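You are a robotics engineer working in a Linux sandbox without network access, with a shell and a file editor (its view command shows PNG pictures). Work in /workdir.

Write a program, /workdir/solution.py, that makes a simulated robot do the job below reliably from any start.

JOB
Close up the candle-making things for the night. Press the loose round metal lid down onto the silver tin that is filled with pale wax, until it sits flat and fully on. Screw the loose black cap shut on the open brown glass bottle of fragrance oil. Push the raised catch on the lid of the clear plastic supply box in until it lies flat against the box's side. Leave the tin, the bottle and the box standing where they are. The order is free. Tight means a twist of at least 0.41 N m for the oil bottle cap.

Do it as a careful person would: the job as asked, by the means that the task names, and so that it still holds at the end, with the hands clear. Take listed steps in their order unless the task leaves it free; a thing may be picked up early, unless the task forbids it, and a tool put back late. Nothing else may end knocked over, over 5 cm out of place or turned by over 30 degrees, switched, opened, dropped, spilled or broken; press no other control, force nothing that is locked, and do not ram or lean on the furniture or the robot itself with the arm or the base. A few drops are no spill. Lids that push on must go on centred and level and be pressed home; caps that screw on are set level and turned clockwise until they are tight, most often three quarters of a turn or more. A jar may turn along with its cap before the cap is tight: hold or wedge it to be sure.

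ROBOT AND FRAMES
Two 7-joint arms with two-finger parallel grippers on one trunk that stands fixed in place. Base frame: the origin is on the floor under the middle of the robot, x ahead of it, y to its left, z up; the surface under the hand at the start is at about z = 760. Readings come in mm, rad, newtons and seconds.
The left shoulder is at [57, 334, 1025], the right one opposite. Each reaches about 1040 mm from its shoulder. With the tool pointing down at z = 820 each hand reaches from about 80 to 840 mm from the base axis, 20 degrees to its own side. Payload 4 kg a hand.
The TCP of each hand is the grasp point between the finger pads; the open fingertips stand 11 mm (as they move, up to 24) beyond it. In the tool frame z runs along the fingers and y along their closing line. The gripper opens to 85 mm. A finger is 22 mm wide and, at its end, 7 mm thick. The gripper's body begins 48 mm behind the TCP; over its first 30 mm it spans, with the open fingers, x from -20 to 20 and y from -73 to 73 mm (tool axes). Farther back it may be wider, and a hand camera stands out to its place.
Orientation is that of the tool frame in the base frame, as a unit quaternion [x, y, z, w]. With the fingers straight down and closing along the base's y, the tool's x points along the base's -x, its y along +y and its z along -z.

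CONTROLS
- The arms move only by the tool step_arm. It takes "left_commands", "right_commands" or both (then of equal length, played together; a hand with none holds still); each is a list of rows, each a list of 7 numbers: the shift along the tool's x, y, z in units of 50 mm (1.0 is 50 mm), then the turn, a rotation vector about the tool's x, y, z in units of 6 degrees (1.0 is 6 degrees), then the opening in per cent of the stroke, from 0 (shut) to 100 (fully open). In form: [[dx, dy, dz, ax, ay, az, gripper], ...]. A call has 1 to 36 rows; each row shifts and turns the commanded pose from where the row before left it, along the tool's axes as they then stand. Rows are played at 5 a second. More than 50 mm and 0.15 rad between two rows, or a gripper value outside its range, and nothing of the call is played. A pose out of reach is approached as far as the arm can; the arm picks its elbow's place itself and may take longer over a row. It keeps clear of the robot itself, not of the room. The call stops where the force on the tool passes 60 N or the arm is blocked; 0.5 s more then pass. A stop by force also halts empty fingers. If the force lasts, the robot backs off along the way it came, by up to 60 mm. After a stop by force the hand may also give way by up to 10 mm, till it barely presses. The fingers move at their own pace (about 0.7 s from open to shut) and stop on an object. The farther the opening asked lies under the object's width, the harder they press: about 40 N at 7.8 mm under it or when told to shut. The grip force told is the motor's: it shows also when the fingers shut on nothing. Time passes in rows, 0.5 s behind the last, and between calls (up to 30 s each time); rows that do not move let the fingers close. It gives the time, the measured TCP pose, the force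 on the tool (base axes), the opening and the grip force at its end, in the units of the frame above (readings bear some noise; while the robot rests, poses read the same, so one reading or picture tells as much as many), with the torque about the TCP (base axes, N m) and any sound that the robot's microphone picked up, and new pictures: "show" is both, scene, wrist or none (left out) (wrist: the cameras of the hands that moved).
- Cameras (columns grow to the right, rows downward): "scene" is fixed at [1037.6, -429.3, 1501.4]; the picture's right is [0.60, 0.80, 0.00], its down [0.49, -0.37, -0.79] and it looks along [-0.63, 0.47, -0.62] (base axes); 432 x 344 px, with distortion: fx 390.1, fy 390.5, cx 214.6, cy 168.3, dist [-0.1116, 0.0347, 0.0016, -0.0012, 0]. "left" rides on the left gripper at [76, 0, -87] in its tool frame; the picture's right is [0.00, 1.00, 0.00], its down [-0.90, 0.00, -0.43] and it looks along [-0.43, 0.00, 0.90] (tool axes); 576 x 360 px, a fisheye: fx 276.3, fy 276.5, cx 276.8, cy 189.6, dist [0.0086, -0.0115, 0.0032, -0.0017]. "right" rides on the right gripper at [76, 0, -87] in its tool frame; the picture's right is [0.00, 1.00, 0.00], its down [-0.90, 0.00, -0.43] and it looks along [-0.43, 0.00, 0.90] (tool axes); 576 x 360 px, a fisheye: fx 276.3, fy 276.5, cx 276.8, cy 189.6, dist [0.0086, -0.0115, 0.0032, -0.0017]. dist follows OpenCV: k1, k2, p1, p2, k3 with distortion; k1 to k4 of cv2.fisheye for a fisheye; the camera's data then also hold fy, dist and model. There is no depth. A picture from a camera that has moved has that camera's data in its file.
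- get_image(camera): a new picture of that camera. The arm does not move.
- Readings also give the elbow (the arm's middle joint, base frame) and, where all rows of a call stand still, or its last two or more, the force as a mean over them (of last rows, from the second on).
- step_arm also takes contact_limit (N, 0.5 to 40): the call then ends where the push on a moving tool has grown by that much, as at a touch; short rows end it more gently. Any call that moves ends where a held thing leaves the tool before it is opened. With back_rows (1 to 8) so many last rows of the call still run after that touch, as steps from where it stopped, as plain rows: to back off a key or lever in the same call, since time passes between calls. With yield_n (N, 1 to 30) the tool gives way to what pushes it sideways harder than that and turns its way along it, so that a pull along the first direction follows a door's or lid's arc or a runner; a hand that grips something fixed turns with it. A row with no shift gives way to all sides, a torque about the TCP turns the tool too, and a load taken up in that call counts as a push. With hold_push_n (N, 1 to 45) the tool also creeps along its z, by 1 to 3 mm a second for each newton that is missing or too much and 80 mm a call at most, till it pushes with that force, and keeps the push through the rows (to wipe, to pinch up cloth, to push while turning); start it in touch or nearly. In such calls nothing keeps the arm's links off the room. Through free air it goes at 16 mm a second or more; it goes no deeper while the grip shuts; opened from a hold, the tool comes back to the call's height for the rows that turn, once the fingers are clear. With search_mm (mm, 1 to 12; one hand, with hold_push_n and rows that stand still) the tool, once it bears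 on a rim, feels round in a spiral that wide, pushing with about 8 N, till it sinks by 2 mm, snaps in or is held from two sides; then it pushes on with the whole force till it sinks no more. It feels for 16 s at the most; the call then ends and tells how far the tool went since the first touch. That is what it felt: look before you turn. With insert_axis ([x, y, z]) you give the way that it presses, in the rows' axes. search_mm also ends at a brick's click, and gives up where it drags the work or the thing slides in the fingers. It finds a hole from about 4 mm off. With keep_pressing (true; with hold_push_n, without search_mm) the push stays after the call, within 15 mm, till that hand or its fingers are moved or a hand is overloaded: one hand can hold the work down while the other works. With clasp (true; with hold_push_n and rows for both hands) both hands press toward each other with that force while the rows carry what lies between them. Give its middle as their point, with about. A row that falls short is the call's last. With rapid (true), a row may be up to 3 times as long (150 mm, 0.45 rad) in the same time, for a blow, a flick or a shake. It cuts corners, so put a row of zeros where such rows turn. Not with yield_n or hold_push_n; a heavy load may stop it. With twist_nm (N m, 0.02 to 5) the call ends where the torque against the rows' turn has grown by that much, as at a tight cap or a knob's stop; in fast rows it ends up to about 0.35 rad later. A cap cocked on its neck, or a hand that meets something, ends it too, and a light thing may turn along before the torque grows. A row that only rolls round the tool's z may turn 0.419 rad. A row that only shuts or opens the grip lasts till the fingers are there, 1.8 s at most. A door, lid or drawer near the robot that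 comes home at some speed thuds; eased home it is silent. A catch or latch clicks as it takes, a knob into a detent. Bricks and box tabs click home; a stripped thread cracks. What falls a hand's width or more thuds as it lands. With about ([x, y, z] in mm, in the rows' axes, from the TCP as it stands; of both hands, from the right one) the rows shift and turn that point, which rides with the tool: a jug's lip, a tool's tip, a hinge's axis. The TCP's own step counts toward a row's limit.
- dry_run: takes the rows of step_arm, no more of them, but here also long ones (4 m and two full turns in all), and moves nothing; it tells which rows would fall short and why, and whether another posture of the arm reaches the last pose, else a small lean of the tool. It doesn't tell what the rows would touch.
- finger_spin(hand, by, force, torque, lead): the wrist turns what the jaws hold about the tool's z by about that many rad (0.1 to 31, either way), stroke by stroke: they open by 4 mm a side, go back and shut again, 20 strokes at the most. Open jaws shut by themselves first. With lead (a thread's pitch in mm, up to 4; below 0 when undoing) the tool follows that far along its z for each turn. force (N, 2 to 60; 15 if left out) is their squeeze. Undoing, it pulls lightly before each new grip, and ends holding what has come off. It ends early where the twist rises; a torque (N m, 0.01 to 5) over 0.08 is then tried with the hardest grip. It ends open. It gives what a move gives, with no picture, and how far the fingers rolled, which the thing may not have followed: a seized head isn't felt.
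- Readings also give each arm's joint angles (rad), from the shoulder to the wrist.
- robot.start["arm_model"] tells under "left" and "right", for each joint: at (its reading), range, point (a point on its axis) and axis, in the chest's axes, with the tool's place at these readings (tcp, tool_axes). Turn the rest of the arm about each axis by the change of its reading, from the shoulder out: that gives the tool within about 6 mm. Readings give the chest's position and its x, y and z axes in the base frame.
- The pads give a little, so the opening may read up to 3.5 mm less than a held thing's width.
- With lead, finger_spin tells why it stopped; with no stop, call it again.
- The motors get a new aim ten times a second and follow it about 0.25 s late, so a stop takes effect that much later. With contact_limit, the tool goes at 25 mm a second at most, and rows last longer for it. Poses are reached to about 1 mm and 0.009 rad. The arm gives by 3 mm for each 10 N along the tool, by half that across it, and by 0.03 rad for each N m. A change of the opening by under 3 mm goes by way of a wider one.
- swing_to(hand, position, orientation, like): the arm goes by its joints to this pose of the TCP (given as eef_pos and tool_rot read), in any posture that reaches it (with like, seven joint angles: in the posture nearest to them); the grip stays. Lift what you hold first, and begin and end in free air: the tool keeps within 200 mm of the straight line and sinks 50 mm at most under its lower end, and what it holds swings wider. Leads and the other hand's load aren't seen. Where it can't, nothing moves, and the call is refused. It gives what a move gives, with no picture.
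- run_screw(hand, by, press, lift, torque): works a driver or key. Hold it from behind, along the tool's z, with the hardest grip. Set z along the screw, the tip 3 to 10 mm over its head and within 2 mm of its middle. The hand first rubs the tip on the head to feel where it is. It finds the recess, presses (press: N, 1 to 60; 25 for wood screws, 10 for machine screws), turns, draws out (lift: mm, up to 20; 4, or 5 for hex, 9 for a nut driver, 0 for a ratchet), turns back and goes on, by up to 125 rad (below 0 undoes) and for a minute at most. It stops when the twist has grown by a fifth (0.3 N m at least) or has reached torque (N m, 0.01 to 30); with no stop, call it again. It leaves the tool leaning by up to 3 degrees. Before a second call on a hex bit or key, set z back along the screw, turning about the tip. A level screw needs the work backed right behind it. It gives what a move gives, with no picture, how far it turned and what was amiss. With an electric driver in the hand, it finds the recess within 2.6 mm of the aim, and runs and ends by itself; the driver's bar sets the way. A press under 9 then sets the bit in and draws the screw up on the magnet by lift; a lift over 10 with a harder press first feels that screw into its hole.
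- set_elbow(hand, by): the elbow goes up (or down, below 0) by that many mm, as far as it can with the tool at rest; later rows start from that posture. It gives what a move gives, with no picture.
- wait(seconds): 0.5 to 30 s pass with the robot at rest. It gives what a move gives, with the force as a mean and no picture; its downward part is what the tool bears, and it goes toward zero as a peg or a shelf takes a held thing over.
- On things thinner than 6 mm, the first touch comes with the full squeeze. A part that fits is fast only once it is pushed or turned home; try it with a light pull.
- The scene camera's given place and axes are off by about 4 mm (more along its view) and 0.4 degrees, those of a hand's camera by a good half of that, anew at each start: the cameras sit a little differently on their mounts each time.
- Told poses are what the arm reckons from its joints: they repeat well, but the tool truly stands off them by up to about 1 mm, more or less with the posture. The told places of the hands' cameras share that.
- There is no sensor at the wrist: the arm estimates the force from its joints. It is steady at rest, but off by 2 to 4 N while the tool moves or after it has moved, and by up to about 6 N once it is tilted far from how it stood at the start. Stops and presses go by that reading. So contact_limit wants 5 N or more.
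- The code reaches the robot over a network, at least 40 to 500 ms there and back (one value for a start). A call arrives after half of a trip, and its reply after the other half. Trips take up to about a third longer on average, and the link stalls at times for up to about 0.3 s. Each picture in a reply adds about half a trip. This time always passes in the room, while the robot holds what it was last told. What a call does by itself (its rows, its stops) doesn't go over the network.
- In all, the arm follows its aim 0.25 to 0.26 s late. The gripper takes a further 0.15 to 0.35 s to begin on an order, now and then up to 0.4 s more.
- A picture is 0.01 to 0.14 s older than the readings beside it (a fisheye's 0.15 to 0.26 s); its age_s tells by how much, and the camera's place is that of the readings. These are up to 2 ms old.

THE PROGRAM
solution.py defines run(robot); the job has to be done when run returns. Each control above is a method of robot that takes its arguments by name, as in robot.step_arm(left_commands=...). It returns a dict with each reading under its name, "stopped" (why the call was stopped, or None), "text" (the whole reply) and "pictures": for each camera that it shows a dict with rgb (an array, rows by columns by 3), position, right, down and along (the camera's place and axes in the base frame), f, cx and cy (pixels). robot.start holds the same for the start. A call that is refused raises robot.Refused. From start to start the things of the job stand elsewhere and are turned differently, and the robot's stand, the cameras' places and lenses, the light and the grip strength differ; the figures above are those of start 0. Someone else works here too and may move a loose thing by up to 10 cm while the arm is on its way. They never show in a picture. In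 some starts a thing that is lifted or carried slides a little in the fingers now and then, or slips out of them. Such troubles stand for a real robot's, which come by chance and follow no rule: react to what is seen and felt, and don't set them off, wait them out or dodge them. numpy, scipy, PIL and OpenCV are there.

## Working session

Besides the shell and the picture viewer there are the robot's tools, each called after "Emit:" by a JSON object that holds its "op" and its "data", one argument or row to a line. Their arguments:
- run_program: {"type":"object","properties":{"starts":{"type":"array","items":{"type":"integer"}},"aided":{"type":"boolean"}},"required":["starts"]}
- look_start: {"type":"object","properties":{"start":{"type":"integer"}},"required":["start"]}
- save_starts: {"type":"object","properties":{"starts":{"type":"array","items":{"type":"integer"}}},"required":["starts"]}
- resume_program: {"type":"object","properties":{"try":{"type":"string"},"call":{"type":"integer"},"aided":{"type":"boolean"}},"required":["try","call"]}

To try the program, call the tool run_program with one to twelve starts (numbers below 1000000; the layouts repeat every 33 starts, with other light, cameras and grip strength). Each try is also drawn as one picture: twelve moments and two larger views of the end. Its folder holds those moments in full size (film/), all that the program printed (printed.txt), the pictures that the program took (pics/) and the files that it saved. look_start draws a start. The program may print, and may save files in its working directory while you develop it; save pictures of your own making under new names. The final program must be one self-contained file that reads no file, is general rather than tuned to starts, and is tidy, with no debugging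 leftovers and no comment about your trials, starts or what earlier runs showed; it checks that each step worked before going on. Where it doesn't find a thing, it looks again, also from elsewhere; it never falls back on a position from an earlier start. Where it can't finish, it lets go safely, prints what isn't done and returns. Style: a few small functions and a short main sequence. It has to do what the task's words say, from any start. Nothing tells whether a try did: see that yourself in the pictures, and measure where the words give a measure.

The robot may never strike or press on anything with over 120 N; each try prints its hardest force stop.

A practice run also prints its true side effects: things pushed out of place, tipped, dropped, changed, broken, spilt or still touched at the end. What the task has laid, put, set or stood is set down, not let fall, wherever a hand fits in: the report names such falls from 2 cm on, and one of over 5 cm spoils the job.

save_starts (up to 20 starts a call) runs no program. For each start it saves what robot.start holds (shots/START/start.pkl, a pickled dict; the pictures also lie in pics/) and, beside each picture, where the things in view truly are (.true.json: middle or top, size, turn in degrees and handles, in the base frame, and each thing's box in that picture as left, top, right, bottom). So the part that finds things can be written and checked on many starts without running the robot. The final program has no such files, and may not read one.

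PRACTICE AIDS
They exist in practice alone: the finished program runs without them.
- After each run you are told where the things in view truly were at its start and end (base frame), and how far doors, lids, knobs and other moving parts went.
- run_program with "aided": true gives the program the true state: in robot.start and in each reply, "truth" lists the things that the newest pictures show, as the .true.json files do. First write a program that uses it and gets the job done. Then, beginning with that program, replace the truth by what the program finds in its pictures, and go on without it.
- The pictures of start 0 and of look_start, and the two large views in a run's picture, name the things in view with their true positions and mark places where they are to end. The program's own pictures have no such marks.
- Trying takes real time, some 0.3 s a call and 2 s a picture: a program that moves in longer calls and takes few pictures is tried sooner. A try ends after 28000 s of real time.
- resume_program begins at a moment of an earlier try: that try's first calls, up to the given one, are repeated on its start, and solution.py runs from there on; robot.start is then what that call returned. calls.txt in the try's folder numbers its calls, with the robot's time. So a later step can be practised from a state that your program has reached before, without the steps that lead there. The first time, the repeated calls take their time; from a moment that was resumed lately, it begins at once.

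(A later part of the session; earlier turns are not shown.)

```bash
cd /workdir; cat dev/a_head.py dev/b_motion.py
```

```text
"""Close up the candle-making things: lid on the tin, cap on the bottle, catch in."""
from collections import namedtuple
from functools import lru_cache
from itertools import product

import cv2
import numpy as np
from scipy import ndimage, signal, spatial
from scipy.spatial.transform import Rotation

# Lengths are in mm, angles in degrees, forces in N and twists in N m.
# A thing's place is (x, y, heading); that of the box is at the hinge of its catch.
# Rings are the (radius, height) of the circles that can form a round thing's outline.
Round = namedtuple("Round", "name radius height rings")
LID = Round("tin lid", 35.5, 12.0, ((34.0, 1.0), (33.5, 9.0)))
TIN = Round("tin", 32.0, 44.0, ((32.0, 1.0), (32.0, 44.0)))
CAP = Round("bottle cap", 15.0, 12.0, ((14.5, 0.5), (14.3, 11.5)))
BOTTLE = Round("oil bottle", 20.0, 80.0, ((19.6, 1.0), (19.6, 52.0), (12.0, 80.0)))
BOX = namedtuple("Box", "name length depth height")("supply box", 200.0, 130.0, 75.0)
HINGE_HEIGHT = 52.0

# Edges as (start, end, normal toward the paler side), mirrored in y. Those of the box are
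# measured from the hinge, x into the box; those of the open fingers' pads in the tool frame.
BOX_EDGES = [((-3, 20, 0), (-3, 34, 0), (1, 0, 0)), ((-2, 35, 0), (1, 35, 0), (0, -1, 0)),
             ((1.5, 38, 0), (1.5, 80, 0), (1, 0, 0)), ((5, 0, 0), (5, 80, 0), (-1, 0, 0)),
             ((-16, 18.5, 0), (-5, 18.5, 0), (0, -1, 0)), ((-17.5, 0, 0), (-17.5, 17, 0), (1, 0, 0))]
PAD_EDGES = [((-10.4, 42.5, -24), (-10.4, 42.5, 7), (-1, 0, 0)),
             ((11.6, 42.5, -24), (11.6, 42.5, 7), (1, 0, 0)),
             ((-7, 42.5, 10.5), (8, 42.5, 10.5), (0, 0, 1.5)),
             ((11.6, 43.5, -27), (11.6, 49.5, -27), (0, 0, 1))]

CELL = 1.5                   # of the map on which things are looked for
MAP = np.moveaxis(np.mgrid[430:1000:CELL, -480:560:CELL, 0:1][..., 0], 0, -1)
BOX_HEADINGS = np.arange(-40.0, 41.0, 5.0)
LEAST_EVIDENCE = {TIN: 0.4, BOX: 0.35, BOTTLE: 0.5, LID: 0.45, CAP: 0.66}
LEAST_FIT = {TIN: 0.36, BOX: 0.6, BOTTLE: 0.55, LID: 0.38, CAP: 0.55}

TABLE = 760.0
SAFE = TABLE + 100.0         # fingertips and what they carry travel at this height
UP = np.array([0.0, 0.0, 1.0])
OPEN = 85.0
CAMERA = np.array([76.0, 0.0, -87.0])    # this and the next two are in the tool frame
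WRIST = np.array([0.0, 0.0, -309.5])
HAND_BLOCKS = [np.s_[-57:-36:10, -18:19:9, -114:-77:9], np.s_[37:98:10, -18:19:9, -110:-77:8],
               np.s_[37:77:13, -46:47:11.5, -158:-135:11]]
PARKED = (480.0, 320.0)
LOOKOUTS = [[(510.0, 60.0), (640.0, 140.0), PARKED],
            [(430.0, 140.0), (590.0, 30.0), (620.0, 320.0), PARKED]]
UPRIGHT_POSTURE = [0.1, 0.6, -0.4, 1.3, 0.4, 0.8, -0.4]
LEVEL_POSTURE = [0.0, 1.2, -0.5, 1.8, 0.3, -1.2, 0.3]


class Trouble(Exception):
    """A step did not work out; it may be tried again."""
# ---------------------------------------------------------------- geometry

def level(heading):
    angle = np.radians(heading)
    return np.stack([np.cos(angle), np.sin(angle), 0.0 * angle], axis=-1)


def at(xy, z):
    return np.array([xy[0], xy[1], z], float)


def attitude(heading, lean):
    """Fingers down but leaning toward the heading, closing level, the camera on top."""
    return Rotation.from_euler("ZYX", [heading, -lean, 180.0], degrees=True)


def between(start, end, step, angle):
    """Poses from one to another, at most a step and an angle apart."""
    shift, turn = end[0] - start[0], (start[1].inv() * end[1]).as_rotvec(degrees=True)
    count = 1 + int(max(np.linalg.norm(shift) / step, np.linalg.norm(turn) / angle))
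    return [(start[0] + part * shift, start[1] * Rotation.from_rotvec(part * turn, degrees=True))
            for part in np.arange(1, count + 1) / count]


def finger_length(opening):
    """How far the fingertips stand beyond the TCP."""
    return np.interp(opening, [0, 30, 50, 70, 85], [23.5, 23.2, 20.8, 16.0, 10.5])


def tip_pose(point, rot, corner):
    """The pose that puts the front (+1) or lower (-1) corner of the shut fingers on a point."""
    return point - rot.apply([11.0 * corner, 0.0, finger_length(0)]), rot


def grasp_pose(foot, width, heading, lean):
    """The pose that grips a low disc, the fingers' lower corners just over its foot."""
    rot = attitude(heading, lean)
    tips = foot + max(4.0, lean / 5.5) * level(heading) + (1.5 + 11.0 * np.sin(np.radians(lean))) * UP
    return tips - rot.apply([0.0, 0.0, finger_length(width)]), rot


@lru_cache(None)
def hand_shape(opening):
    """Points on the outside of the fingers, the hand, its cameras and the wrist."""
    tip, half, knuckles = finger_length(opening), opening / 2, 63.0 + 0.12 * opening
    z, half_x, half_y = np.transpose([
        (-350, 45, 45), (-145, 38, 38), (-98, 38, 42), (-78, 22, knuckles), (-48, 20, knuckles),
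        (tip - 40, 14, min(73, half + 33)), (tip - 12, 11, half + 8), (tip, 11, half + 7)])
    ring = level(np.arange(0.0, 360.0, 10.0))
    ring = np.sign(ring) * np.abs(ring) ** 0.6
    sections = [ring * [np.interp(height, z, half_x), np.interp(height, z, half_y), 0] + height * UP
                for height in np.arange(tip, -350, -8)]
    return np.vstack(sections + [np.mgrid[block].reshape(3, -1).T for block in HAND_BLOCKS])


def hand_points(pose, opening):
    return pose[0] + pose[1].apply(hand_shape(opening))


def solid_points(thing, place):
    """Points that fill a thing that stands on the table."""
    if thing == BOX:
        deep, wide, z = np.mgrid[-18:BOX.depth:8, -BOX.length / 2:BOX.length / 2 + 1:8,
                                 BOX.height:0:-8].reshape(3, -1, 1)
        keep = ((deep >= -4) | (np.abs(wide) < 22))[:, 0]
        points = deep * level(place[2]) + wide * level(place[2] + 90) + z * UP
        return at(place, TABLE) + points[keep]
    r = thing.radius + 3.0
    points = np.mgrid[-r:r:5, -r:r:5, thing.height + 5:0:-8].reshape(3, -1).T
    return at(place, TABLE) + points[np.hypot(*points.T[:2]) <= r]


def obstacles(places, but=(), also=()):
    clouds = [solid_points(thing, place) for thing, place in places.items() if thing not in but]
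    return spatial.cKDTree(np.vstack([np.zeros((1, 3)), *clouds, *also]))


def crowding(pose, opening, around):
    """0 for a hand that is well clear of what is around it, and without bound where it touches."""
    gap = around.query(hand_points(pose, opening), distance_upper_bound=30)[0].min()
    return max(0, 22 - gap) ** 2 / 10 if gap > 4 else np.inf


def pose_cost(arm, pose, opening, around):
    """Small for a pose well within reach, clear of things and facing away from the shoulder."""
    pos, rot = pose
    reach = np.linalg.norm(pos + rot.apply(WRIST) - arm.shoulder)
    if not 330 < reach < 712:
        return np.inf
    askew = rot.apply([0, 1, 0]) @ level(arm.bearing(pos))
    return crowding(pose, opening, around) + max(0, reach - 670) / 10 + 4 * askew ** 2


def best_heading(arm, xy, poses_for, opening, around):
    """The cost and the heading at which the arm takes the poses most easily."""
    costs = [(max(pose_cost(arm, pose, opening, around) for pose in poses_for(heading)), heading)
             for heading in arm.bearing(xy) + np.arange(-80, 81, 8)]
    return min(costs)


def cheapest(options, thing):
    """Of the tuples (cost, ...), what follows the lowest cost."""
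    cost, *choice = min(options, key=lambda option: option[0])
    if cost == np.inf:
        raise Trouble(f"no clear way to reach the {thing.name}")
    return choice


# ---------------------------------------------------------------- arms

class Arm:
    """One arm. Every move starts from the measured pose."""

    def __init__(self, robot, side):
        self.robot, self.side, self.reply = robot, side, robot.start
        self.outward = 1 if side == "left" else -1
        self.shoulder = np.array([57.0, 334.0 * self.outward, 1025.0])
        self.asked_opening = OPEN
        self.lies_level = False
        self.taken_from = None      # the pose at which it picked up what it carries
        self.camera_errors = []
        self.partner = None

    def read(self, name):
        return np.array(self.reply[f"{self.side}_{name}"], float)

    @property
    def pos(self):
        return self.read("eef_pos")

    @property
    def rot(self):
        return Rotation.from_quat(self.read("tool_rot"))

    def bearing(self, xy):
        return np.degrees(np.arctan2(xy[1] - self.shoulder[1], xy[0] - self.shoulder[0]))

    def follow(self, poses, **options):
        """Play one row for each pose; tell whether the call was stopped."""
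        rows, pos, rot = [], self.pos, self.rot
        for next_pos, next_rot in poses:
            shift = rot.inv().apply(next_pos - pos) / 50
            turn = (rot.inv() * next_rot).as_rotvec(degrees=True) / 6
            rows.append([*shift.tolist(), *turn.tolist(), 100 * self.asked_opening / OPEN])
            pos, rot = next_pos, next_rot
        for first in range(0, len(rows), 36):
            commands = {f"{self.side}_commands": rows[first:first + 36]}
            self.reply = self.robot.step_arm(**commands, **options)
            if self.reply["stopped"]:
                return True
        return False

    def line(self, pos, rot, step):
        return between((self.pos, self.rot), (pos, rot), step, 7.0)

    def move(self, pos, rot=None, step=30.0, within=2.0):
        """Go through free air to a pose, and correct what is left over."""
        rot = self.rot if rot is None else rot
        for _ in range(4):
            poses = self.line(pos, rot, step)
            if self.follow(poses + poses[-1:]):
                raise Trouble(f"the {self.side} hand was stopped: {self.reply['stopped']}")
            miss = np.linalg.norm(self.pos - pos)
            askew = np.degrees((self.rot.inv() * rot).magnitude())
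            if miss < within and askew < 1:
                return
        if miss > 3 or askew > 2:
            raise Trouble(f"the {self.side} hand fell {miss:.0f} mm short")

    def shift(self, vector, step=10.0):
        """Shift the commanded pose; against something, the arm's give turns this into a push."""
        self.follow(self.line(self.pos + vector, self.rot, step))

    def feel(self, vector, force=6.0, step=4.0):
        """Shift until the push has grown by the force; tell whether it did."""
        return self.follow(self.line(self.pos + vector, self.rot, step), contact_limit=force)

    def glide(self, poses, force):
        """Pass slowly through the poses, unless the push grows by the force."""
        legs = zip([(self.pos, self.rot), *poses], poses)
        path = [pose for start, end in legs for pose in between(start, end, 2.0, 2.0)]
        self.follow(path + path[-1:], contact_limit=force)

    def grip(self, opening):
        if opening != self.asked_opening:
            self.asked_opening = opening
            self.follow([(self.pos, self.rot)] * 2)
        return float(self.read("opening"))

    def rise(self):
        """Go straight up until the fingertips are over everything."""
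        lowest = hand_points((self.pos, self.rot), self.asked_opening)[:, 2].min()
        if lowest < SAFE - 3:
            self.move(self.pos + (SAFE - lowest) * UP, step=20.0, within=5.0)

    def go_over(self, pose, height=SAFE):
        """Travel over everything to a pose, or to straight above it if it lies lower."""
        self.rise()
        lowest = hand_points(pose, self.asked_opening)[:, 2].min()
        self.move(pose[0] + max(0.0, height - lowest) * UP, pose[1])

    def swing(self, pose, posture):
        self.reply = self.robot.swing_to(hand=self.side, position=pose[0].tolist(),
                                         orientation=pose[1].as_quat().tolist(), like=posture)
        self.lies_level = posture is LEVEL_POSTURE

    def lookout(self, x, y):
        return np.array([x, y * self.outward, 1030.0]), attitude(0, 32)

    def let_go(self):
        """Open the fingers a little, draw clear and open them fully."""
        if self.read("opening") > 10:
            self.grip(min(OPEN, max(self.asked_opening, self.read("opening") + 20)))
        self.taken_from = None
        if self.lies_level:
            self.move(self.pos - self.rot.apply([0, 0, 40.0]), step=10.0, within=5.0)
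        self.rise()
        self.grip(OPEN)

    def park(self):
        """Let go and draw back high up to the arm's own side."""
        pose = self.lookout(*PARKED)
        if np.linalg.norm(self.pos - pose[0]) < 6 and self.asked_opening == OPEN:
            return
        self.let_go()
        if self.lies_level:
            self.move(at(self.pos, 1000.0), within=5.0)
            self.swing(pose, UPRIGHT_POSTURE)
        else:
            self.move(at(self.pos, max(self.pos[2], 950.0)), within=5.0)
            self.move(*pose, step=45.0, within=5.0)

    def look(self):
        """A picture from the hand, with the camera's place put right by the sight of the fingers."""
        picture = dict(self.robot.get_image(camera=self.side)["pictures"][self.side])
        if self.asked_opening == OPEN:
            self.camera_errors.append(camera_error(picture, self.pos, self.rot))
        error = self.rot.apply(np.median(self.camera_errors, axis=0))
        return {**picture, "position": picture["position"] + error}

    def look_down(self, place, heading, lean, short=0.0):
        """A picture from travelling height, straight above a place or so far short of it."""
        rot = attitude(heading, lean)
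        self.go_over((at(place, TABLE) - short * level(heading) - rot.apply(CAMERA), rot))
        return self.look()
```

```bash
cd /workdir; cat dev/d_tasks.py
```

```text
# ---------------------------------------------------------------- setting a cover on its vessel

def need(places, thing):
    if thing not in places:
        raise Trouble(f"the {thing.name} was not found")
    return places[thing]


def jaw_for(cover):
    return min(OPEN, 2 * cover.radius + 20)


def grasp_plan(arm, cover, thing, places, lean):
    """The cost and heading for holding the cover where it lies, or on and just short of its vessel."""
    def poses(heading):
        foot = at(places[thing], TABLE)
        grasps = [(foot, heading, lean)]
        if thing != cover:
            rim, leeway = foot + thing.height * UP, 12 if cover == LID else 0
            grasps = [(rim + 10 * UP - 25 * level(heading), heading, lean),
                      (rim - 8 * UP, heading + leeway, lean - leeway),
                      (rim - 8 * UP, heading - leeway, lean + leeway)]
        return [grasp_pose(foot, 2 * cover.radius, *angles) for foot, *angles in grasps]

    return best_heading(arm, places[thing], poses, jaw_for(cover), obstacles(places, but=(cover, thing)))


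def choose_carrier(arms, cover, vessel, places):
    options = [(max(grasp_plan(arm, cover, thing, places, lean)[0] for thing in (cover, vessel))
                + lean / 5, arm, lean) for arm in arms for lean in (20, 26, 32, 38)]
    return cheapest(options, cover)


def home_in(arm, cover, thing, places, lean):
    """Look at the cover or its vessel from close above; seek it anew if it has been moved."""
    short = 0.0 if thing == cover else cover.radius - 3 + 3 * (lean - 20)
    for _ in range(4):
        before = need(places, thing)
        heading, = cheapest([grasp_plan(arm, cover, thing, places, lean)], thing)
        TAG[0] = 'inspect ' + NAMES[thing] + (' held' if thing != cover else '')  #D
        picture = arm.look_down(before, heading, lean, short)
        foot = fit_round(picture, thing, at(before, TABLE), (14, 14, 0))
        if foot is None:
            del places[thing]
            places.update(survey(arm, thing))
            continue
        places[thing] = at(foot, 0.0)
        if np.linalg.norm(places[thing] - before) < 8:
            return heading, picture
    raise Trouble(f"the {thing.name} is not where it seemed to be")


def pick_up(arm, cover, places, lean):
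    heading, _ = home_in(arm, cover, cover, places, lean)
    pose = grasp_pose(at(places[cover], TABLE), 2 * cover.radius, heading, lean)
    arm.grip(jaw_for(cover))
    arm.go_over(pose)
    if arm.feel(pose[0] + 3 * UP - arm.pos, 8.0, 5.0):
        raise Trouble(f"the fingers met something on the way down to the {cover.name}")
    arm.move(*pose, within=1.0)
    if abs(arm.grip(0.0) - 2 * cover.radius) > 3:
        raise Trouble(f"the fingers missed the {cover.name}")
    arm.taken_from = arm.pos, arm.rot
    LOG(f'gripped {arm.read("opening")}', arm, pose[0], True)  #D
    arm.rise()


def holding(foot, grip, heading, lean):
    """The pose that brings a held cover's foot, which is at grip in the tool frame, to a point."""
    rot = attitude(heading, lean)
    return foot - rot.apply(grip), rot


def check_held(arm, cover):
    if abs(arm.read("opening") - 2 * cover.radius) > 4:
        raise Trouble(f"the {cover.name} has slipped out of the fingers")


def lower_cap(arm, rim, grip, heading, lean):
    """Bring the cap down level on the bottle's neck; tell whether it sinks over it."""
    on_rim, rot = holding(rim, grip, heading, lean)
    arm.move(on_rim + 8 * UP, rot, step=15.0, within=1.0)
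    check_held(arm, CAP)
    touched = arm.feel(-26 * UP, 6.0, 1.5)
    LOG(f'sunk {on_rim[2] - arm.pos[2]:.1f} {touched}', arm, on_rim)  #D
    return touched and 3 < on_rim[2] - arm.pos[2] < 14


def hook_lid(arm, rim, grip, heading, lean):
    """Hook the tilted lid's edge over the tin's rim, draw the tin into it and fold the lid down.

    While it does not sink, start again from the other side with the lid turned a little.
    """
    def pose(ahead, above, tilt):
        foot = rim + side * ahead * level(heading + turn) + above * UP
        return holding(foot, grip, heading + turn, lean + side * tilt)

    for side, turn in zip((1, -1) * 3, (0, 10, -10, 5, -5, 15)):
        arm.move(*pose(-9, 9, 0), step=15.0, within=1.0)
        check_held(arm, LID)
        if not arm.feel(-24 * UP, 5.0, 1.5):
            return False
        rim = rim + (arm.pos - pose(-9, 0, 0)[0]) * UP
        arm.glide([pose(-9, 3, 0), pose(-9, 3, 12), pose(1.5, 3, 12), pose(2.5, -2, 2)], 15.0)
        arm.feel(-18 * UP, 10.0, 1.5)
        LOG(f'hook {side} {turn} rim {rim[2]:.1f} sunk {pose(0, 0, 0)[0][2] - arm.pos[2]:.1f}', arm)  #D
        if pose(0, 0, 0)[0][2] - arm.pos[2] > 4:
            return True
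        arm.shift(12 * UP)
    return False


def still_there(arm, vessel, rim, grip, heading, lean):
    """Bring the cover just short of its vessel and check that nobody has moved that meanwhile."""
    pose = holding(rim + 10 * UP - 25 * level(heading), grip, heading, lean)
    arm.go_over(pose)
    arm.move(*pose, step=15.0)
    TAG[0] = 'near ' + NAMES[vessel]  #D
    seen = fit_round(arm.look(), vessel, at(rim, TABLE), (6, 6, 0), heading + np.arange(-75, 76))
    return seen is not None and np.linalg.norm(seen - at(rim, TABLE)) < 3.5


def set_on(arm, cover, vessel, places, lean):
    """Line the held cover up with its vessel, both seen in one picture, and leave it there."""
    seat = hook_lid if cover == LID else lower_cap
    for _ in range(4):
        heading, picture = home_in(arm, cover, vessel, places, lean)
        check_held(arm, cover)
        expected = arm.pos - grasp_pose(np.zeros(3), 2 * cover.radius, heading, lean)[0]
        grip = arm.rot.inv().apply(held_foot(picture, cover, expected, heading) - arm.pos)
        aim = at(places[vessel], TABLE + vessel.height), grip, heading, lean
        if still_there(arm, vessel, *aim) and seat(arm, *aim):
            check_held(arm, cover)
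            arm.let_go()
            del places[cover]
            return
        arm.rise()
    raise Trouble(f"the {cover.name} would not go on the {vessel.name}")


def put_on(arms, cover, vessel):
    """Put the cover on its vessel, if it lies loose; give the places of the things."""
    places = survey(arms[0], cover)
    need(places, vessel)
    if cover in places:
        arm, lean = choose_carrier(arms, cover, vessel, places)
        dlog(cover.name, 'by', arm.side, lean)  #D
        pick_up(arm, cover, places, lean)
        set_on(arm, cover, vessel, places, lean)
    return places


# ---------------------------------------------------------------- the tin

def choose_presser(arms, places):
    top, around, options = at(places[TIN], TABLE + TIN.height), obstacles(places, but=(TIN,)), []
    for arm in arms:
        for lean in (8, 14, 20, 26, 32):
            cost, heading = best_heading(arm, top, lambda h: [tip_pose(top, attitude(h, lean), -1)],
                                         0.0, around)
            options.append((cost + lean / 4, arm, heading, lean))
    return cheapest(options, TIN)


def press_lid(arm, place, heading, lean):
    """Press in the middle, then all round; give how high the lid stands at the spots round it."""
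    pos, rot = tip_pose(at(place, TABLE + TIN.height + 3), attitude(heading, lean), -1)
    arm.grip(0.0)
    arm.go_over((pos, rot))
    arm.move(pos + 18 * UP, rot)
    if not arm.feel(-28 * UP, 5.0, 2.0) or arm.pos[2] > pos[2] + 6:
        raise Trouble("the lid is not over the tin's rim")
    LOG(f'first touch {arm.pos[2] - pos[2]:.1f}', arm, None, True)  #D
    arm.feel(-45 * UP, 22.0, 3.0)
    heights = []
    for turn in (180, 90, 270, 0):
        arm.shift(12 * UP)
        arm.move(pos + 19 * level(heading + turn) + 12 * UP, rot)
        arm.feel(-35 * UP, 15.0, 3.0)
        heights.append(arm.pos[2] - pos[2])
    arm.let_go()
    return np.array(heights)


def close_tin(arms):
    places = put_on(arms, LID, TIN)
    arm, heading, lean = choose_presser(arms, places)
    arm.partner.park()
    TAG[0] = 'inspect tin lid on'  #D
    picture = arm.look_down(places[TIN], heading, 20)
    foot = fit_round(picture, LID, at(places[TIN], TABLE + TIN.height - 8), (16, 16, 0))
    if foot is None:
        raise Trouble("the lid is not on the tin")
    heights = press_lid(arm, foot, heading, lean)
    LOG(f'heights {arm.side} {lean} {np.round(heights, 1)}', arm)  #D
    if np.abs(heights).max() > 3 or np.ptp(heights) > 1.5:
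        raise Trouble("the lid does not sit flat and fully on")


# ---------------------------------------------------------------- the bottle

def hold_pose(place, heading, back=0.0):
    """The nearly level hand whose fingertips take the bottle just under its shoulder."""
    rot = attitude(heading, 80)
    return at(place, TABLE + 45) - rot.apply([0, 0, 13.0 + back]), rot


def turn_pose(place, heading, lean):
    return grasp_pose(at(place, TABLE + BOTTLE.height - 10), 2 * CAP.radius, heading, lean)


@lru_cache(None)
def clash(apart, lean):
    """How crowded the turning hand is by the holding one, with their headings so far apart."""
    holder = spatial.cKDTree(hand_points(hold_pose((0, 0), 0.0), 2 * BOTTLE.radius))
    return crowding(turn_pose((0, 0), apart, lean), 44.0, holder) if 15 <= apart <= 180 else np.inf


def choose_holder(arms, places):
    """The holding arm and its heading; the other's first heading, lean and turn for each stroke."""
    place, around, options = places[BOTTLE], obstacles(places, but=(BOTTLE,)), []
    for holder in arms:
        holds, turns = (5 * round(arm.bearing(place) / 5) + np.arange(-75, 76, 5)
                        for arm in (holder, holder.partner))
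        hold_costs = [max(pose_cost(holder, hold_pose(place, heading, back), 62.0, around)
                          for back in (0, 40)) for heading in holds]
        hold_costs += np.maximum(0, np.abs(holds) - 50) / 2    # keep out from behind the bottle
        for lean in (8, 16, 24, 32, 40):
            turn_costs = [pose_cost(holder.partner, turn_pose(place, heading, lean), 44.0, around)
                          for heading in turns]
            for (hold, hold_cost), sweep in product(zip(holds, hold_costs), (45, 30, 20)):
                costs = np.add(turn_costs, [clash(apart, lean) for apart in holder.outward * (turns - hold)])
                strokes = np.lib.stride_tricks.sliding_window_view(costs, 1 + sweep // 5).max(axis=1)
                options.append((hold_cost + strokes.min() + lean / 5 + 300 / sweep, holder, hold,
                                turns[strokes.argmin()] + sweep, lean, sweep))
    dlog('holder cost', round(min(o[0] for o in options), 1))  #D
    return cheapest(options, BOTTLE)


def hold_bottle(holder, place, heading):
    pos, rot = hold_pose(place, heading, 40)
    holder.grip(62.0)
    holder.swing((at(pos - 60 * level(heading), 1000.0), rot), LEVEL_POSTURE)
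    holder.go_over((pos, rot))
    TAG[0] = 'inspect fragrance oil bottle side'  #D
    if not bottle_ahead(holder.look(), place, heading):
        raise Trouble("the bottle has been moved")
    if (holder.feel(pos - holder.pos, 10.0, 5.0)
            or holder.feel(hold_pose(place, heading)[0] - holder.pos, 10.0, 5.0)):
        raise Trouble("the holding hand met something")
    holder.move(*hold_pose(place, heading), within=1.0)
    if abs(holder.grip(0.0) - 2 * BOTTLE.radius) > 4:
        raise Trouble("the fingers missed the bottle")


def turn_about(arm, place, angle):
    """Turn the hand about the upright axis through a place; give the twist that both hands feel."""
    axis, count = at(place, 0.0), int(np.ceil(abs(angle) / 5.0))
    turns = [Rotation.from_euler("z", angle * k / count, degrees=True) for k in range(1, count + 1)]
    if arm.follow([(axis + turn.apply(arm.pos - axis), turn * arm.rot) for turn in turns]):
        raise Trouble(f"the turning hand was stopped: {arm.reply['stopped']}")
    return (arm.read("torque")[2] - arm.reply[f"{arm.partner.side}_torque"][2]) / 2


def stroke(turner, place, left, readings):
    """Turn the gripped cap on, slowly once it resists; tell whether it has become tight.

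    The twist is taken against the earlier readings, which begin with six of the empty hand.
    """
    twists = [0.0]
    while left > 0:
        step = min(left, 5 if max(twists[-2:]) > 0.18 else 10)
        left -= step
        readings.append(turn_about(turner, place, -step))
        twists = np.array(readings) - np.median(readings[:max(6, len(readings) - 10)])
        if twists[-3:].mean() > 0.58 or twists[-8:].mean() > 0.5:
            return True
    return False


def screw_tight(turner, place, heading, lean, sweep):
    pose = turn_pose(place, heading, lean)
    turner.grip(44.0)
    turner.go_over(pose, SAFE + 80)
    if turner.feel(pose[0] - turner.pos, 8.0, 4.0):
        raise Trouble("the fingers met something on the way down to the cap")
    readings = [turn_about(turner, place, -sweep / 6) for _ in range(6)]
    dlog('idle', np.round(readings, 2))  #D
    for _ in range(720 // sweep):
        turn_about(turner, place, sweep)
        turner.move(*pose, within=1.0)
        if abs(turner.grip(0.0) - 2 * CAP.radius) > 3:
            raise Trouble("the fingers missed the cap")
        n, w, f = len(readings), turner.read('opening'), turner.read('grasp_force')  #D
        turner.shift(-6 * UP)
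        tight = stroke(turner, place, sweep, readings)
        LOG(f'stroke w {w} f {f} z {turner.pos[2]-pose[0][2]:.1f} F {turner.read("ft_force").round()} {np.round(readings[n:]-np.median(readings[:max(6, len(readings) - 10)]),2).tolist()}', turner, None, quiet=not tight)  #D
        turner.shift(6 * UP)
        turner.grip(44.0)
        if tight:
            return
    raise Trouble("the cap did not get tight")


def close_bottle(arms):
    places = put_on(arms, CAP, BOTTLE)
    holder, hold_heading, turn_heading, lean, sweep = choose_holder(arms, places)
    dlog('hold by', holder.side, hold_heading, turn_heading, lean, sweep)  #D
    turner = holder.partner
    holder.park()
    TAG[0] = 'inspect fragrance oil bottle on'  #D
    picture = turner.look_down(places[BOTTLE], turner.bearing(places[BOTTLE]), max(20, lean))
    place = fit_round(picture, BOTTLE, at(places[BOTTLE], TABLE), (10, 10, 0))
    if place is None:
        raise Trouble("the bottle is not where it seemed to be")
    turner.park()
    hold_bottle(holder, place, hold_heading)
    screw_tight(turner, place, turn_heading, lean, sweep)


# ---------------------------------------------------------------- the box

def steadying_pose(holder, places, push):
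    """Where the shut fingers bear on the box's lid, clear of the hand that pushes."""
    spot = at(places[BOX], TABLE + BOX.height) + turned(np.array([[75, 60 * holder.outward, 0]]), places[BOX][2])[0]
    pusher = [hand_points((push[0] + rise * UP, push[1]), 0.0) for rise in (0, 30, 60)]
    around, options = obstacles(places, but=(BOX,), also=pusher), []
    for lean in (20, 30, 40, 50, 58):
        cost, heading = best_heading(holder, spot, lambda h: [tip_pose(spot, attitude(h, lean), -1)],
                                     0.0, around)
        options.append((cost + lean / 10, heading, lean))
    dlog('box held', holder.side, np.round(min(options), 1))  #D
    return tip_pose(spot, attitude(*cheapest(options, BOX)), -1)


def push_catch(pusher, places):
    """With the box held down by the other hand, fold the tab down and push it in."""
    holder, heading = pusher.partner, places[BOX][2]
    hinge, inward = at(places[BOX], TABLE + HINGE_HEIGHT), level(heading)
    push = tip_pose(hinge - 12 * inward - 11 * UP, attitude(heading, 12), +1)
    press = steadying_pose(holder, places, push)
    for arm, pose in ((pusher, push), (holder, press)):
        arm.grip(0.0)
        arm.go_over(pose)
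    if not holder.feel(press[0] - 12 * UP - holder.pos, 6.0, 3.0):
        raise Trouble("there is no box under the steadying hand")
    LOG(f'box top {holder.pos[2]-press[0][2]:.1f}', holder, None, True)  #D
    holder.shift(-14 * UP, 4.0)
    pusher.feel(push[0] - pusher.pos, 10.0)
    LOG('down', pusher, push[0], True)  #D
    pusher.feel(14 * inward, 8.0, 2.0)
    LOG('pushed', pusher, push[0], True)  #D
    pusher.shift(-15 * inward)
    holder.park()
    pusher.let_go()


def close_box(arms):
    places = survey(arms[0])
    need(places, BOX)
    pusher = min(arms, key=lambda arm: np.linalg.norm((places[BOX] - arm.shoulder)[:2]))
    for pushes in range(3):
        TAG[0] = 'inspect supply box catch' + (' after' if pushes else '')  #D
        picture = pusher.look_down(places[BOX], places[BOX][2], 20)
        places[BOX] = fit_box(picture, places[BOX])
        if pushes and not catch_stands_out(picture, places[BOX]):
            return
        push_catch(pusher, places)
    raise Trouble("the catch does not lie flat")


# ---------------------------------------------------------------- main sequence

def clear_hands(arms):
    """Lay down what is carried, let go of all else and draw back, the upper hand first."""
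    for arm in sorted(arms, key=lambda arm: arm.lies_level):
        if arm.taken_from and arm.read("opening") > 10:
            arm.go_over(arm.taken_from)
            arm.feel(arm.taken_from[0] - arm.pos, 6.0)
        arm.park()


def run(robot):
    arms = [Arm(robot, "left"), Arm(robot, "right")]
    for arm, partner in zip(arms, arms[::-1]):
        arm.partner = partner
        arm.swing(arm.lookout(*PARKED), UPRIGHT_POSTURE)
    jobs = {"pressing the lid on the tin": close_tin,
            "screwing the cap on the bottle": close_bottle,
            "pushing in the box's catch": close_box}
    for _ in range(3):
        for name, job in list(jobs.items()):
            try:
                job(arms)
                del jobs[name]
            except (Trouble, robot.Refused) as trouble:
                print(f"Trouble with {name}: {trouble}")
            clear_hands(arms)
    for name in jobs:
        print(f"Not done: {name}")
```

```bash
cd /workdir; cat dev/c_vision.py dev/z_debug.py dev/build.sh
```

```text
# ---------------------------------------------------------------- outlines in a picture

def pixels(picture, points):
    """The columns and rows at which a fisheye picture shows a table of points."""
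    axes = np.array([picture["right"], picture["down"], picture["along"]])
    x, y, z = np.moveaxis((points - picture["position"]) @ axes.T, -1, 0)
    off_axis = np.hypot(x, y) + 1e-9
    angle = np.arctan2(off_axis, z)
    scale = angle * np.polyval([*picture["dist"][::-1], 1.0], angle ** 2) / off_axis
    return np.float32([picture["cx"] + picture["f"] * scale * x,
                       picture["cy"] + picture["fy"] * scale * y])


def brightness(picture, points):
    grey = np.log(picture["rgb"].mean(axis=-1, dtype=np.float32) + 10)
    return cv2.remap(grey, *pixels(picture, points), cv2.INTER_CUBIC, borderMode=cv2.BORDER_REPLICATE)


def usual_brightness(picture):
    grey = np.log(picture["rgb"].mean(axis=-1) + 10)
    return np.median(grey[grey > 4.3])


def straight_edges(edges):
    """Points along edges (start, end, normal) and their mirror images in y, and their normals."""
    points, normals = [], []
    for start, end, normal in edges:
        along = np.linspace(start, end, 1 + int(np.linalg.norm(np.subtract(end, start))))
        for mirror in ([1, 1, 1], [1, -1, 1]):
            points.append(along * mirror)
            normals.append(np.tile(np.multiply(normal, mirror), (len(along), 1)))
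    return np.vstack(points), np.vstack(normals)


def turned(vectors, headings):
    """The vectors turned about the vertical, once for each heading."""
    forward, left = level(headings)[..., None, :], level(headings + 90.0)[..., None, :]
    return vectors[:, :1] * forward + vectors[:, 1:2] * left + vectors[:, 2:] * UP


def silhouette(picture, thing, foot, headings):
    """Points, from its foot, on a round thing's outline in a picture, and their outward normals."""
    normals, (radii, heights) = level(headings), np.array(thing.rings).T
    offset = foot - picture["position"]
    widest = ((radii + (normals @ offset)[:, None]) / (-offset[2] - heights)).argmax(axis=1)
    return radii[widest, None] * normals + heights[widest, None] * UP, normals


def step_fit(picture, points, normals, contrast=0.5):
    """From -1 to 1, how clearly the picture grows paler along the normals."""
    step = brightness(picture, points + 0.8 * normals) - brightness(picture, points - 0.8 * normals)
    return np.tanh(step / contrast).mean(axis=-1)


def metal_fit(picture, points, normals):
    """How clearly smooth metal, paler or darker, meets the woven cloth along an outline."""
    inner, outer = (brightness(picture, points + gap * normals) for gap in (-0.8, 0.8))
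    inner_grain, outer_grain = (np.minimum(np.abs(side[:, 2:] - side[:, :-2]), 0.15)
                                for side in (inner, outer))
    step = np.minimum(np.abs(ndimage.uniform_filter1d(outer - inner, 15)), 0.25)
    return 4 * (outer_grain - inner_grain).mean(axis=-1) + 2 * step.mean(axis=-1)


def search(score, guess, span):
    """The three numbers, within a span of the guess, that score best, and their score."""
    for step in (1.0, 0.35, 0.12):
        axes = [step * np.arange(-round(half / step), round(half / step) + 1) for half in span]
        tries = guess + np.stack(np.meshgrid(*axes), axis=-1).reshape(-1, 3)
        scores = score(tries)
        guess, span = tries[scores.argmax()], np.minimum(span, step)
    return guess, scores.max()


def camera_error(picture, pos, rot):
    """How far a hand's camera sits off its told place, by the pads of the open fingers."""
    points, normals = (rot.apply(part) for part in straight_edges(PAD_EDGES))
    return search(lambda errors: step_fit(picture, pos + points - rot.apply(errors)[:, None], normals),
                  np.zeros(3), (6, 6, 7))[0]


def fit_round(picture, thing, foot, span, headings=np.arange(360.0)):
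    """Where, within a span of the guess, a round thing's foot is; None if it is not there."""
    points, normals = silhouette(picture, thing, foot, headings)
    fit_of = metal_fit if thing in (LID, TIN) else step_fit
    found, fit = search(lambda feet: fit_of(picture, feet[:, None] + points, normals), foot, span)
    SEEN(thing, foot, found, fit, span, len(headings))  #D
    return found if fit > LEAST_FIT[thing] else None


def fit_box(picture, place):
    """The exact place of the box, from close above its catch."""
    points, normals = straight_edges(BOX_EDGES)

    def score(places):
        hinges = places * [1, 1, 0] + (TABLE + HINGE_HEIGHT) * UP
        return step_fit(picture, hinges[:, None] + turned(points, places[:, 2]),
                        turned(normals, places[:, 2]), contrast=0.12)

    found, fit = search(score, place, (10, 16, 5))
    SEEN(BOX, place, found, fit)  #D
    if fit < LEAST_FIT[BOX]:
        raise Trouble("the box is not where it seemed to be")
    return found


def catch_stands_out(picture, place):
    """Whether the pale tab shows in front of the hinge, against the cloth on either side of it."""
    patch = np.mgrid[-11:-7:0.5, -4:4:0.5, 0:1].reshape(3, -1).T
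    patches = np.array([turned(patch + [0, y, 0], place[2]) for y in (-26, -11, 11, 26)])
    shades = brightness(picture, at(place, TABLE + HINGE_HEIGHT) + patches).mean(axis=1)
    dlog('   tab', round(shades[1:3].mean() - shades[::3].mean(), 2))  #D
    return shades[1:3].mean() - shades[::3].mean() > 0.2


def held_foot(picture, cover, expected, heading):
    """Where the foot of the cover between the fingers is: it may have slid down in them."""
    arcs = heading + np.r_[-70:71, 110:251]
    foot = fit_round(picture, cover, expected - 3 * UP, (6, 5, 8), arcs)
    if foot is None:
        raise Trouble(f"the {cover.name} does not sit in the fingers as it should")
    if cover == CAP and foot[2] > expected[2] - 3:    # it looks too small to tell a lesser slide
        sight = foot - picture["position"]
        foot += sight * (expected[2] - foot[2]) / sight[2]
    return foot


def bottle_ahead(picture, place, heading):
    """Whether the dark cap and neck show at their place, seen from the side."""
    columns = [np.linspace((-8, y, 62), (-8, y, 82), 20) for y in (-7, 7)]
    points = at(place, TABLE) + np.array([turned(column, heading) for column in columns])
    dlog('   ahead', (np.percentile(brightness(picture, points), 75, axis=1) - usual_brightness(picture)).round(2))  #D
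    return np.percentile(brightness(picture, points), 75, axis=1).max() < usual_brightness(picture) - 0.4


# ---------------------------------------------------------------- finding things on the table

def plan_view(picture, height):
    """The picture as a map of the level at that height: 0 for the cloth, and its slopes."""
    view = brightness(picture, MAP + (TABLE + height) * UP)
    slopes = [ndimage.gaussian_filter(view, 0.8, order=order) for order in ((1, 0), (0, 1))]
    slope = slopes[0] + 1j * slopes[1]
    return view - usual_brightness(picture), slope / np.hypot(np.abs(slope), 0.03)


def mean_over(field, points, weights=1.0):
    """For each cell of a map, the weighted mean of the field at these offsets from it."""
    cells = np.round(points[:, :2] / CELL).astype(int)
    half = np.abs(cells).max()
    kernel = np.zeros((2 * half + 1, 2 * half + 1), np.complex64)
    np.add.at(kernel, tuple((half - cells).T), weights)
    return signal.fftconvolve(field, kernel, "same").real / len(points)


def circles(radii):
    return np.vstack([radius * level(np.arange(0.0, 360.0, 3.0)) for radius in radii])


def roundness(slope, radii):
    """A map of how well the edges, light or dark, run round circles of these radii."""
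    points = circles(radii)
    return mean_over(slope ** 2, points, np.exp(-2j * np.arctan2(points[:, 1], points[:, 0])))


def dark_spots(picture, height, radius):
    dark = np.clip((-plan_view(picture, height)[0] - 0.4) / 0.5, 0, 1)
    return (mean_over(dark, circles(radius * np.arange(0.3, 0.85, 0.1)))
            - mean_over(dark, circles(radius * np.arange(1.3, 1.75, 0.1))))


def evidence(picture, thing):
    """Maps of how much each spot looks like the thing; for the box, one for each heading."""
    if thing == CAP:
        return [dark_spots(picture, CAP.height - 3, CAP.radius)]
    if thing == BOTTLE:
        return [dark_spots(picture, BOTTLE.height - 20, BOTTLE.radius)]
    if thing == LID:
        return [roundness(plan_view(picture, LID.height)[1], (31.0, 34.0))]
    if thing == TIN:
        view, slope = plan_view(picture, TIN.height)
        paleness = np.clip(mean_over(view, circles(range(6, 22, 3))), -0.6, 0.2)
        return [roundness(slope, (31.5,)) * (1 + 1.5 * paleness)]
    slope = plan_view(picture, HINGE_HEIGHT)[1]
    points, normals = (turned(part, BOX_HEADINGS) for part in straight_edges(BOX_EDGES))
    return [mean_over(slope, p, n[:, 0] - 1j * n[:, 1]) for p, n in zip(points, normals)]


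def in_view(picture, height):
    """A map of what lies well inside the picture and is not behind the fingers."""
    columns, rows = pixels(picture, MAP + (TABLE + height) * UP)
    aside, down = np.abs(columns - picture["cx"]), rows - picture["cy"]
    return (rows > 10) & (np.hypot(aside, down) < 260) & (down < np.where(aside < 75, 130, 25))


def consensus(pictures, thing):
    """The evidence of all the pictures that show each spot; few pictures count for less."""
    seen = np.array([[in_view(picture, thing.height)] for picture in pictures])
    maps = ndimage.maximum_filter([evidence(picture, thing) for picture in pictures], (1, 1, 3, 3))
    return (maps * seen).sum(axis=0) / np.maximum(seen.sum(axis=0), 2.5)


def locate(pictures):
    """The places of the things that can be made out, each outside of those found before it."""
    places = {}
    for thing, least in LEAST_EVIDENCE.items():
        gaps = obstacles(places).query(MAP + (TABLE + 6) * UP, distance_upper_bound=11)[0]
        scores = consensus(pictures, thing) * (gaps > 10)
        turn, row, column = np.unravel_index(scores.argmax(), scores.shape)
        FOUND(thing, MAP[row, column], scores)  #D
        if scores.max() > least:
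            places[thing] = at(MAP[row, column], BOX_HEADINGS[turn] if thing == BOX else 0.0)
    return places


def survey(first, *wanted):
    """Look over the table with both hands, and from further places if something is missing."""
    pictures = []
    for spots in LOOKOUTS:
        for arm in (first, first.partner):
            for spot in spots:
                arm.move(*arm.lookout(*spot), step=45.0, within=5.0)
                TAG[0] = 'survey'  #D
                pictures.append(arm.look())
        places = locate(pictures)
        if {TIN, BOTTLE, BOX, *wanted} <= set(places):
            break
    return places


import pickle as _pk
TRUTH={}; TAG=['']; _PICS=[]; _CALLS=[]; _SPY=[None]
_LOG=[]; _print=print
def dlog(*a): _LOG.append(' '.join(str(x) for x in a))
def print(*a): dlog('!!',*a); _print(*a)
def _brief(names=('tin lid','lavender tin candle','oil bottle cap','fragrance oil bottle','supply box catch'),only=None):
    out=[]
    for n in names:
        t=TRUTH.get(n)
        if t and (only is None or n in only): out.append(f"{n.split()[-1]} {[int(v) for v in t.get('pivot',t['centre'])]}"+(f" a{t['now']}" if 'now' in t else f" y{t['yaw']:.0f} t{t['tilt']}"))
    return '; '.join(out)
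class Spy:
    def __init__(s,r): s.r=r; s.start=r.start; s.Refused=r.Refused; s.last=r.start; s.aided='truth' in r.start; s.note(r.start); s.n=0
    def note(s,r):
        s.seen=[t['name'] for t in r.get('truth') or []]
        for t in r.get('truth') or []: TRUTH[t['name']]=t
        for l in r['text'].split('\n'):
            if not l.startswith(('stops so far','taken','time:','left_','right_','chest','left joints','right joints','truth','pictures')) and 'changed by as much' not in l and l.strip(): dlog(f"   >> [{getattr(s,'n',0)}]",l[:220])
    def __getattr__(s,k):
        def f(**kw):
            r=getattr(s.r,k)(**kw); s.n+=1; s.note(r); _CALLS.append((s.n,k,kw,{a:b for a,b in r.items() if a not in ('pictures','truth','text')}))
            if k=='get_image':
                c=kw['camera']; p=dict(r['pictures'][c]); p.update(cam=c,tag=TAG[0],truth=dict(TRUTH),seen=s.seen,n=s.n)
                if c!='scene': p.update(tcp=s.last[c+'_eef_pos'],rot=s.last[c+'_tool_rot'],opening=s.last[c+'_opening'])
                p['rgb']=cv2.imencode('.png',p['rgb'])[1]; _PICS.append(p); TAG[0]=''
            elif k!='dry_run': s.last=r
            return r
        return f
def LOG(msg,arm=None,ref=None,quiet=False):
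    spy=_SPY[0]; t=''
    if spy.aided and not quiet and arm is not None: TAG[0]='log'; arm.look(); t=_brief(only=spy.seen)
    dlog(f'[{spy.n}]',msg,'' if ref is None else np.round(arm.pos-ref,1),t)
NAMES={LID:'tin lid',TIN:'lavender tin candle',CAP:'oil bottle cap',BOTTLE:'fragrance oil bottle',BOX:'supply box catch'}
def _true(thing):
    t=TRUTH.get(NAMES[thing])
    if t is None: return np.full(3,np.nan)
    if thing==BOX: return np.array([*t['pivot'][:2],np.degrees(np.arctan2(t['axis'][1],t['axis'][0]))-90])
    return np.array(t['centre'])-thing.height/2*UP
def SEEN(thing,guess,found,fit,span=None,n=0):
    dlog(f'   [{_SPY[0].n}] fit',thing.name,n,f'{fit:.2f}','moved',(found-guess).round(1),'err',(found-_true(thing)).round(1))
def FOUND(thing,xy,scores):
    m=scores.max(0); far=m[np.linalg.norm(MAP-xy,axis=-1)>40].max()
    t=f"{thing.name.split()[-1]} {m.max():.2f}/{far:.2f} e{np.linalg.norm((xy-_true(thing))[:2]):.0f}" if TRUTH else f"{thing.name.split()[-1]} {m.max():.2f}/{far:.2f} {xy[:2].round()}"
    if thing==TIN: dlog('survey')
    _LOG[-1]+=' | '+t
_run=run
def run(robot):
    _SPY[0]=Spy(robot)
    try: _run(_SPY[0])
    finally:
        if _SPY[0].aided:
            for c in ('scene',): TAG[0]='end'; _SPY[0].get_image(camera=c)
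            dlog('END',_brief(),'t',_SPY[0].last['time'])
        open('log.txt','w').write('\n'.join(_LOG)+'\n')
        _pk.dump(_CALLS,open('calls.pkl','wb'))
        _pk.dump(_PICS,open('pics.pkl','wb'))
#!/bin/bash
# usage: build.sh truth | debug | final
cd /workdir/dev
case $1 in
 truth) cat a_head.py b_motion.py c_truth.py d_tasks.py z_debug.py > ../solution.py;;
 debug) cat a_head.py b_motion.py c_vision.py d_tasks.py z_debug.py > ../solution.py;;
 final) cat a_head.py b_motion.py c_vision.py d_tasks.py | grep -v '#D$' > ../solution.py;;
esac
python3 -m py_compile ../solution.py && wc -l ../solution.py
```

```bash
cd /workdir; cut -c1-330 runs/028_start16/log.txt
```

```text
survey | tin 0.94/0.27 e1 | box 0.68/0.43 e0 | bottle 0.77/0.30 e3 | lid 0.65/0.27 e2 | cap 0.88/0.29 e1
tin lid by left 20
   [16] fit tin lid 360 0.58 moved [-0.4 -0.2  0. ] err [0.1 1.3 0. ]
[20] gripped 70.1 [ 0.3 -0.   0.4] 
   [23] fit tin 360 0.53 moved [ 0.8 -0.9  0. ] err [0.8 0.1 0. ]
   [23] fit tin lid 282 0.61 moved [-1.9  0.2  2.3] err [-0.4  0.4 -1.3]
   [26] fit tin 151 0.60 moved [-0.6 -0.8  0. ] err [ 0.1 -0.7  0. ]
[31] hook 1 0 rim 802.8 sunk 2.8  lid [692, 235, 808] y-140 t7; candle [692, 234, 782] y-176 t0; cap [680, -20, 766] y-90 t0; bottle [834, -122, 800] y16 t0; catch [706, -270, 812] a80.0
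[37] hook -1 10 rim 802.1 sunk 1.8  lid [687, 237, 808] y-131 t16; candle [699, 236, 782] y-157 t0; cap [680, -20, 766] y-90 t0; bottle [834, -122, 800] y16 t0; catch [706, -270, 812] a80.0
[44] hook 1 -10 rim 800.8 sunk 1.3  lid [691, 235, 807] y-150 t19; candle [699, 232, 782] y-158 t0; cap [680, -20, 766] y-90 t0; bottle [834, -122, 800] y16 t0; catch [706, -270, 812] a80.0
[50] hook -1 5 rim 809.6 sunk 9.5  lid [688, 235, 808] y-136 t15; candle [702, 232, 782] y-158 t0; cap [680, -20, 766] y-90 t0; bottle [834, -122, 800] y16 t0; catch [706, -270, 812] a80.0
   [54] fit tin lid 360 0.44 moved [ 0.5 -1.3  0. ] err [ 3.2 -0.2 -4. ]
!! Trouble with pressing the lid on the tin: the lid is not over the tin's rim
survey | tin 0.64/0.26 e16 | box 0.69/0.45 e2 | bottle 0.77/0.31 e5 | lid 0.26/0.22 e200 | cap 0.90/0.30 e1
bottle cap by right 26
   [77] fit bottle cap 360 0.83 moved [ 1.1 -0.2  0. ] err [0.1 0.3 0. ]
[83] gripped 29.4 [ 0.3 -0.  -0.1] 
   [86] fit oil bottle 360 0.74 moved [ 4.1 -3.5  0. ] err [ 0.6 -0.   0. ]
   [86] fit bottle cap 282 0.94 moved [-1.   0.   3.8] err [0.5 0.4 0.4]
   [89] fit oil bottle 151 0.98 moved [-0.5  0.   0. ] err [ 0.1 -0.   0. ]
[92] sunk 6.4 True [ 0.8 -0.2 -6.4] candle [701, 232, 782] y-158 t0; cap [835, -122, 840] y-105 t0; bottle [835, -122, 800] y16 t0; catch [706, -270, 812] a80.0
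holder cost 33.0
hold by left -50 65 40 30
   [97] fit oil bottle 360 0.96 moved [ 1.4 -0.8  0. ] err [ 1.  -0.8  0. ]
   ahead [-1.2  -1.09]
idle [ 0.02 -0.04 -0.04  0.02 -0.04  0.02]
[124] stroke w 29.4 f 38.0 z -0.2 F [-4.  3.  7.] [-0.0, -0.05, 0.0]  
[133] stroke w 29.4 f 38.1 z 0.1 F [-2.  1.  6.] [-0.17, 0.01, -0.11]  
[143] stroke w 29.1 f 38.0 z 0.2 F [-4.  2.  7.] [-0.33, -0.31, -0.24]  
[152] stroke w 29.1 f 37.4 z -0.6 F [-3.  1.  7.] [-0.11, -0.12, -0.08]  
[162] stroke w 29.4 f 38.0 z 0.3 F [-3.  0.  7.] [-0.24, -0.17, -0.14]  
[171] stroke w 29.4 f 38.2 z 0.2 F [-3.  1.  7.] [-0.11, -0.02, 0.16]  
[180] stroke w 29.4 f 37.7 z -0.0 F [-4.  2.  9.] [0.03, 0.03, -0.02]  
[189] stroke w 29.4 f 37.5 z -0.0 F [-3.  3.  6.] [-0.06, -0.06, -0.02]  
[198] stroke w 29.1 f 37.8 z 0.3 F [-4.  2.  7.] [0.03, 0.0, -0.01]  
[208] stroke w 29.1 f 37.9 z -0.4 F [-4.  2.  6.] [-0.15, -0.13, -0.04]  
[217] stroke w 29.4 f 37.7 z 0.4 F [-4.  1.  6.] [-0.01, -0.02, 0.0]  
[228] stroke w 29.4 f 38.1 z 0.1 F [-4.  1.  7.] [0.13, 0.42, 0.64, 0.74]  candle [701, 232, 782] y-158 t0; cap [835, -122, 837] y-104 t0; bottle [835, -122, 800] y16 t0; catch [706, -270, 812] a80.0
survey | tin 0.66/0.26 e15 | box 0.69/0.44 e0 | bottle 0.68/0.31 e7 | lid 0.26/0.23 e201 | cap 0.30/0.29 e440
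   [255] fit supply box 0 0.98 moved [-0.2 -1.1 -0.2] err [-0.2 -1.1 -0.2]
box held left [  6.5 -61.   58. ]
[261] box top 0.0  
[263] down [-0.1  0.6  0.2] 
[264] pushed [11.5  0.3 -0.2] 
   [274] fit supply box 0 0.87 moved [3.6 0.9 0.2] err [ 0.4  0.8 -0.6]
   tab -0.07
survey | tin 0.64/0.26 e16 | box 0.57/0.48 e2 | bottle 0.68/0.30 e6 | lid 0.27/0.24 e200 | cap 0.31/0.29 e411
survey | tin 0.65/0.31 e16 | box 0.61/0.46 e2 | bottle 0.71/0.26 e2 | lid 0.24/0.23 e396 | cap 0.45/0.35 e665
   [306] fit tin lid 360 0.48 moved [ 0.9 -2.9  0. ] err [ 2.4  0.6 -4. ]
!! Trouble with pressing the lid on the tin: the lid is not over the tin's rim
survey | tin 0.67/0.26 e16 | box 0.58/0.45 e2 | bottle 0.68/0.31 e6 | lid 0.25/0.24 e202 | cap 0.31/0.28 e411
survey | tin 0.69/0.36 e16 | box 0.61/0.45 e2 | bottle 0.70/0.25 e2 | lid 0.25/0.24 e202 | cap 0.47/0.33 e665
   [345] fit tin lid 360 0.44 moved [ 0.8 -3.7  0. ] err [ 3.3 -0.2 -4. ]
!! Trouble with pressing the lid on the tin: the lid is not over the tin's rim
!! Not done: pressing the lid on the tin
END lid [684, 235, 806] y-138 t24; candle [701, 232, 782] y-158 t0; cap [835, -122, 837] y-102 t0; bottle [835, -122, 800] y17 t0; catch [709, -271, 812] a-0.0 t 543.2
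```

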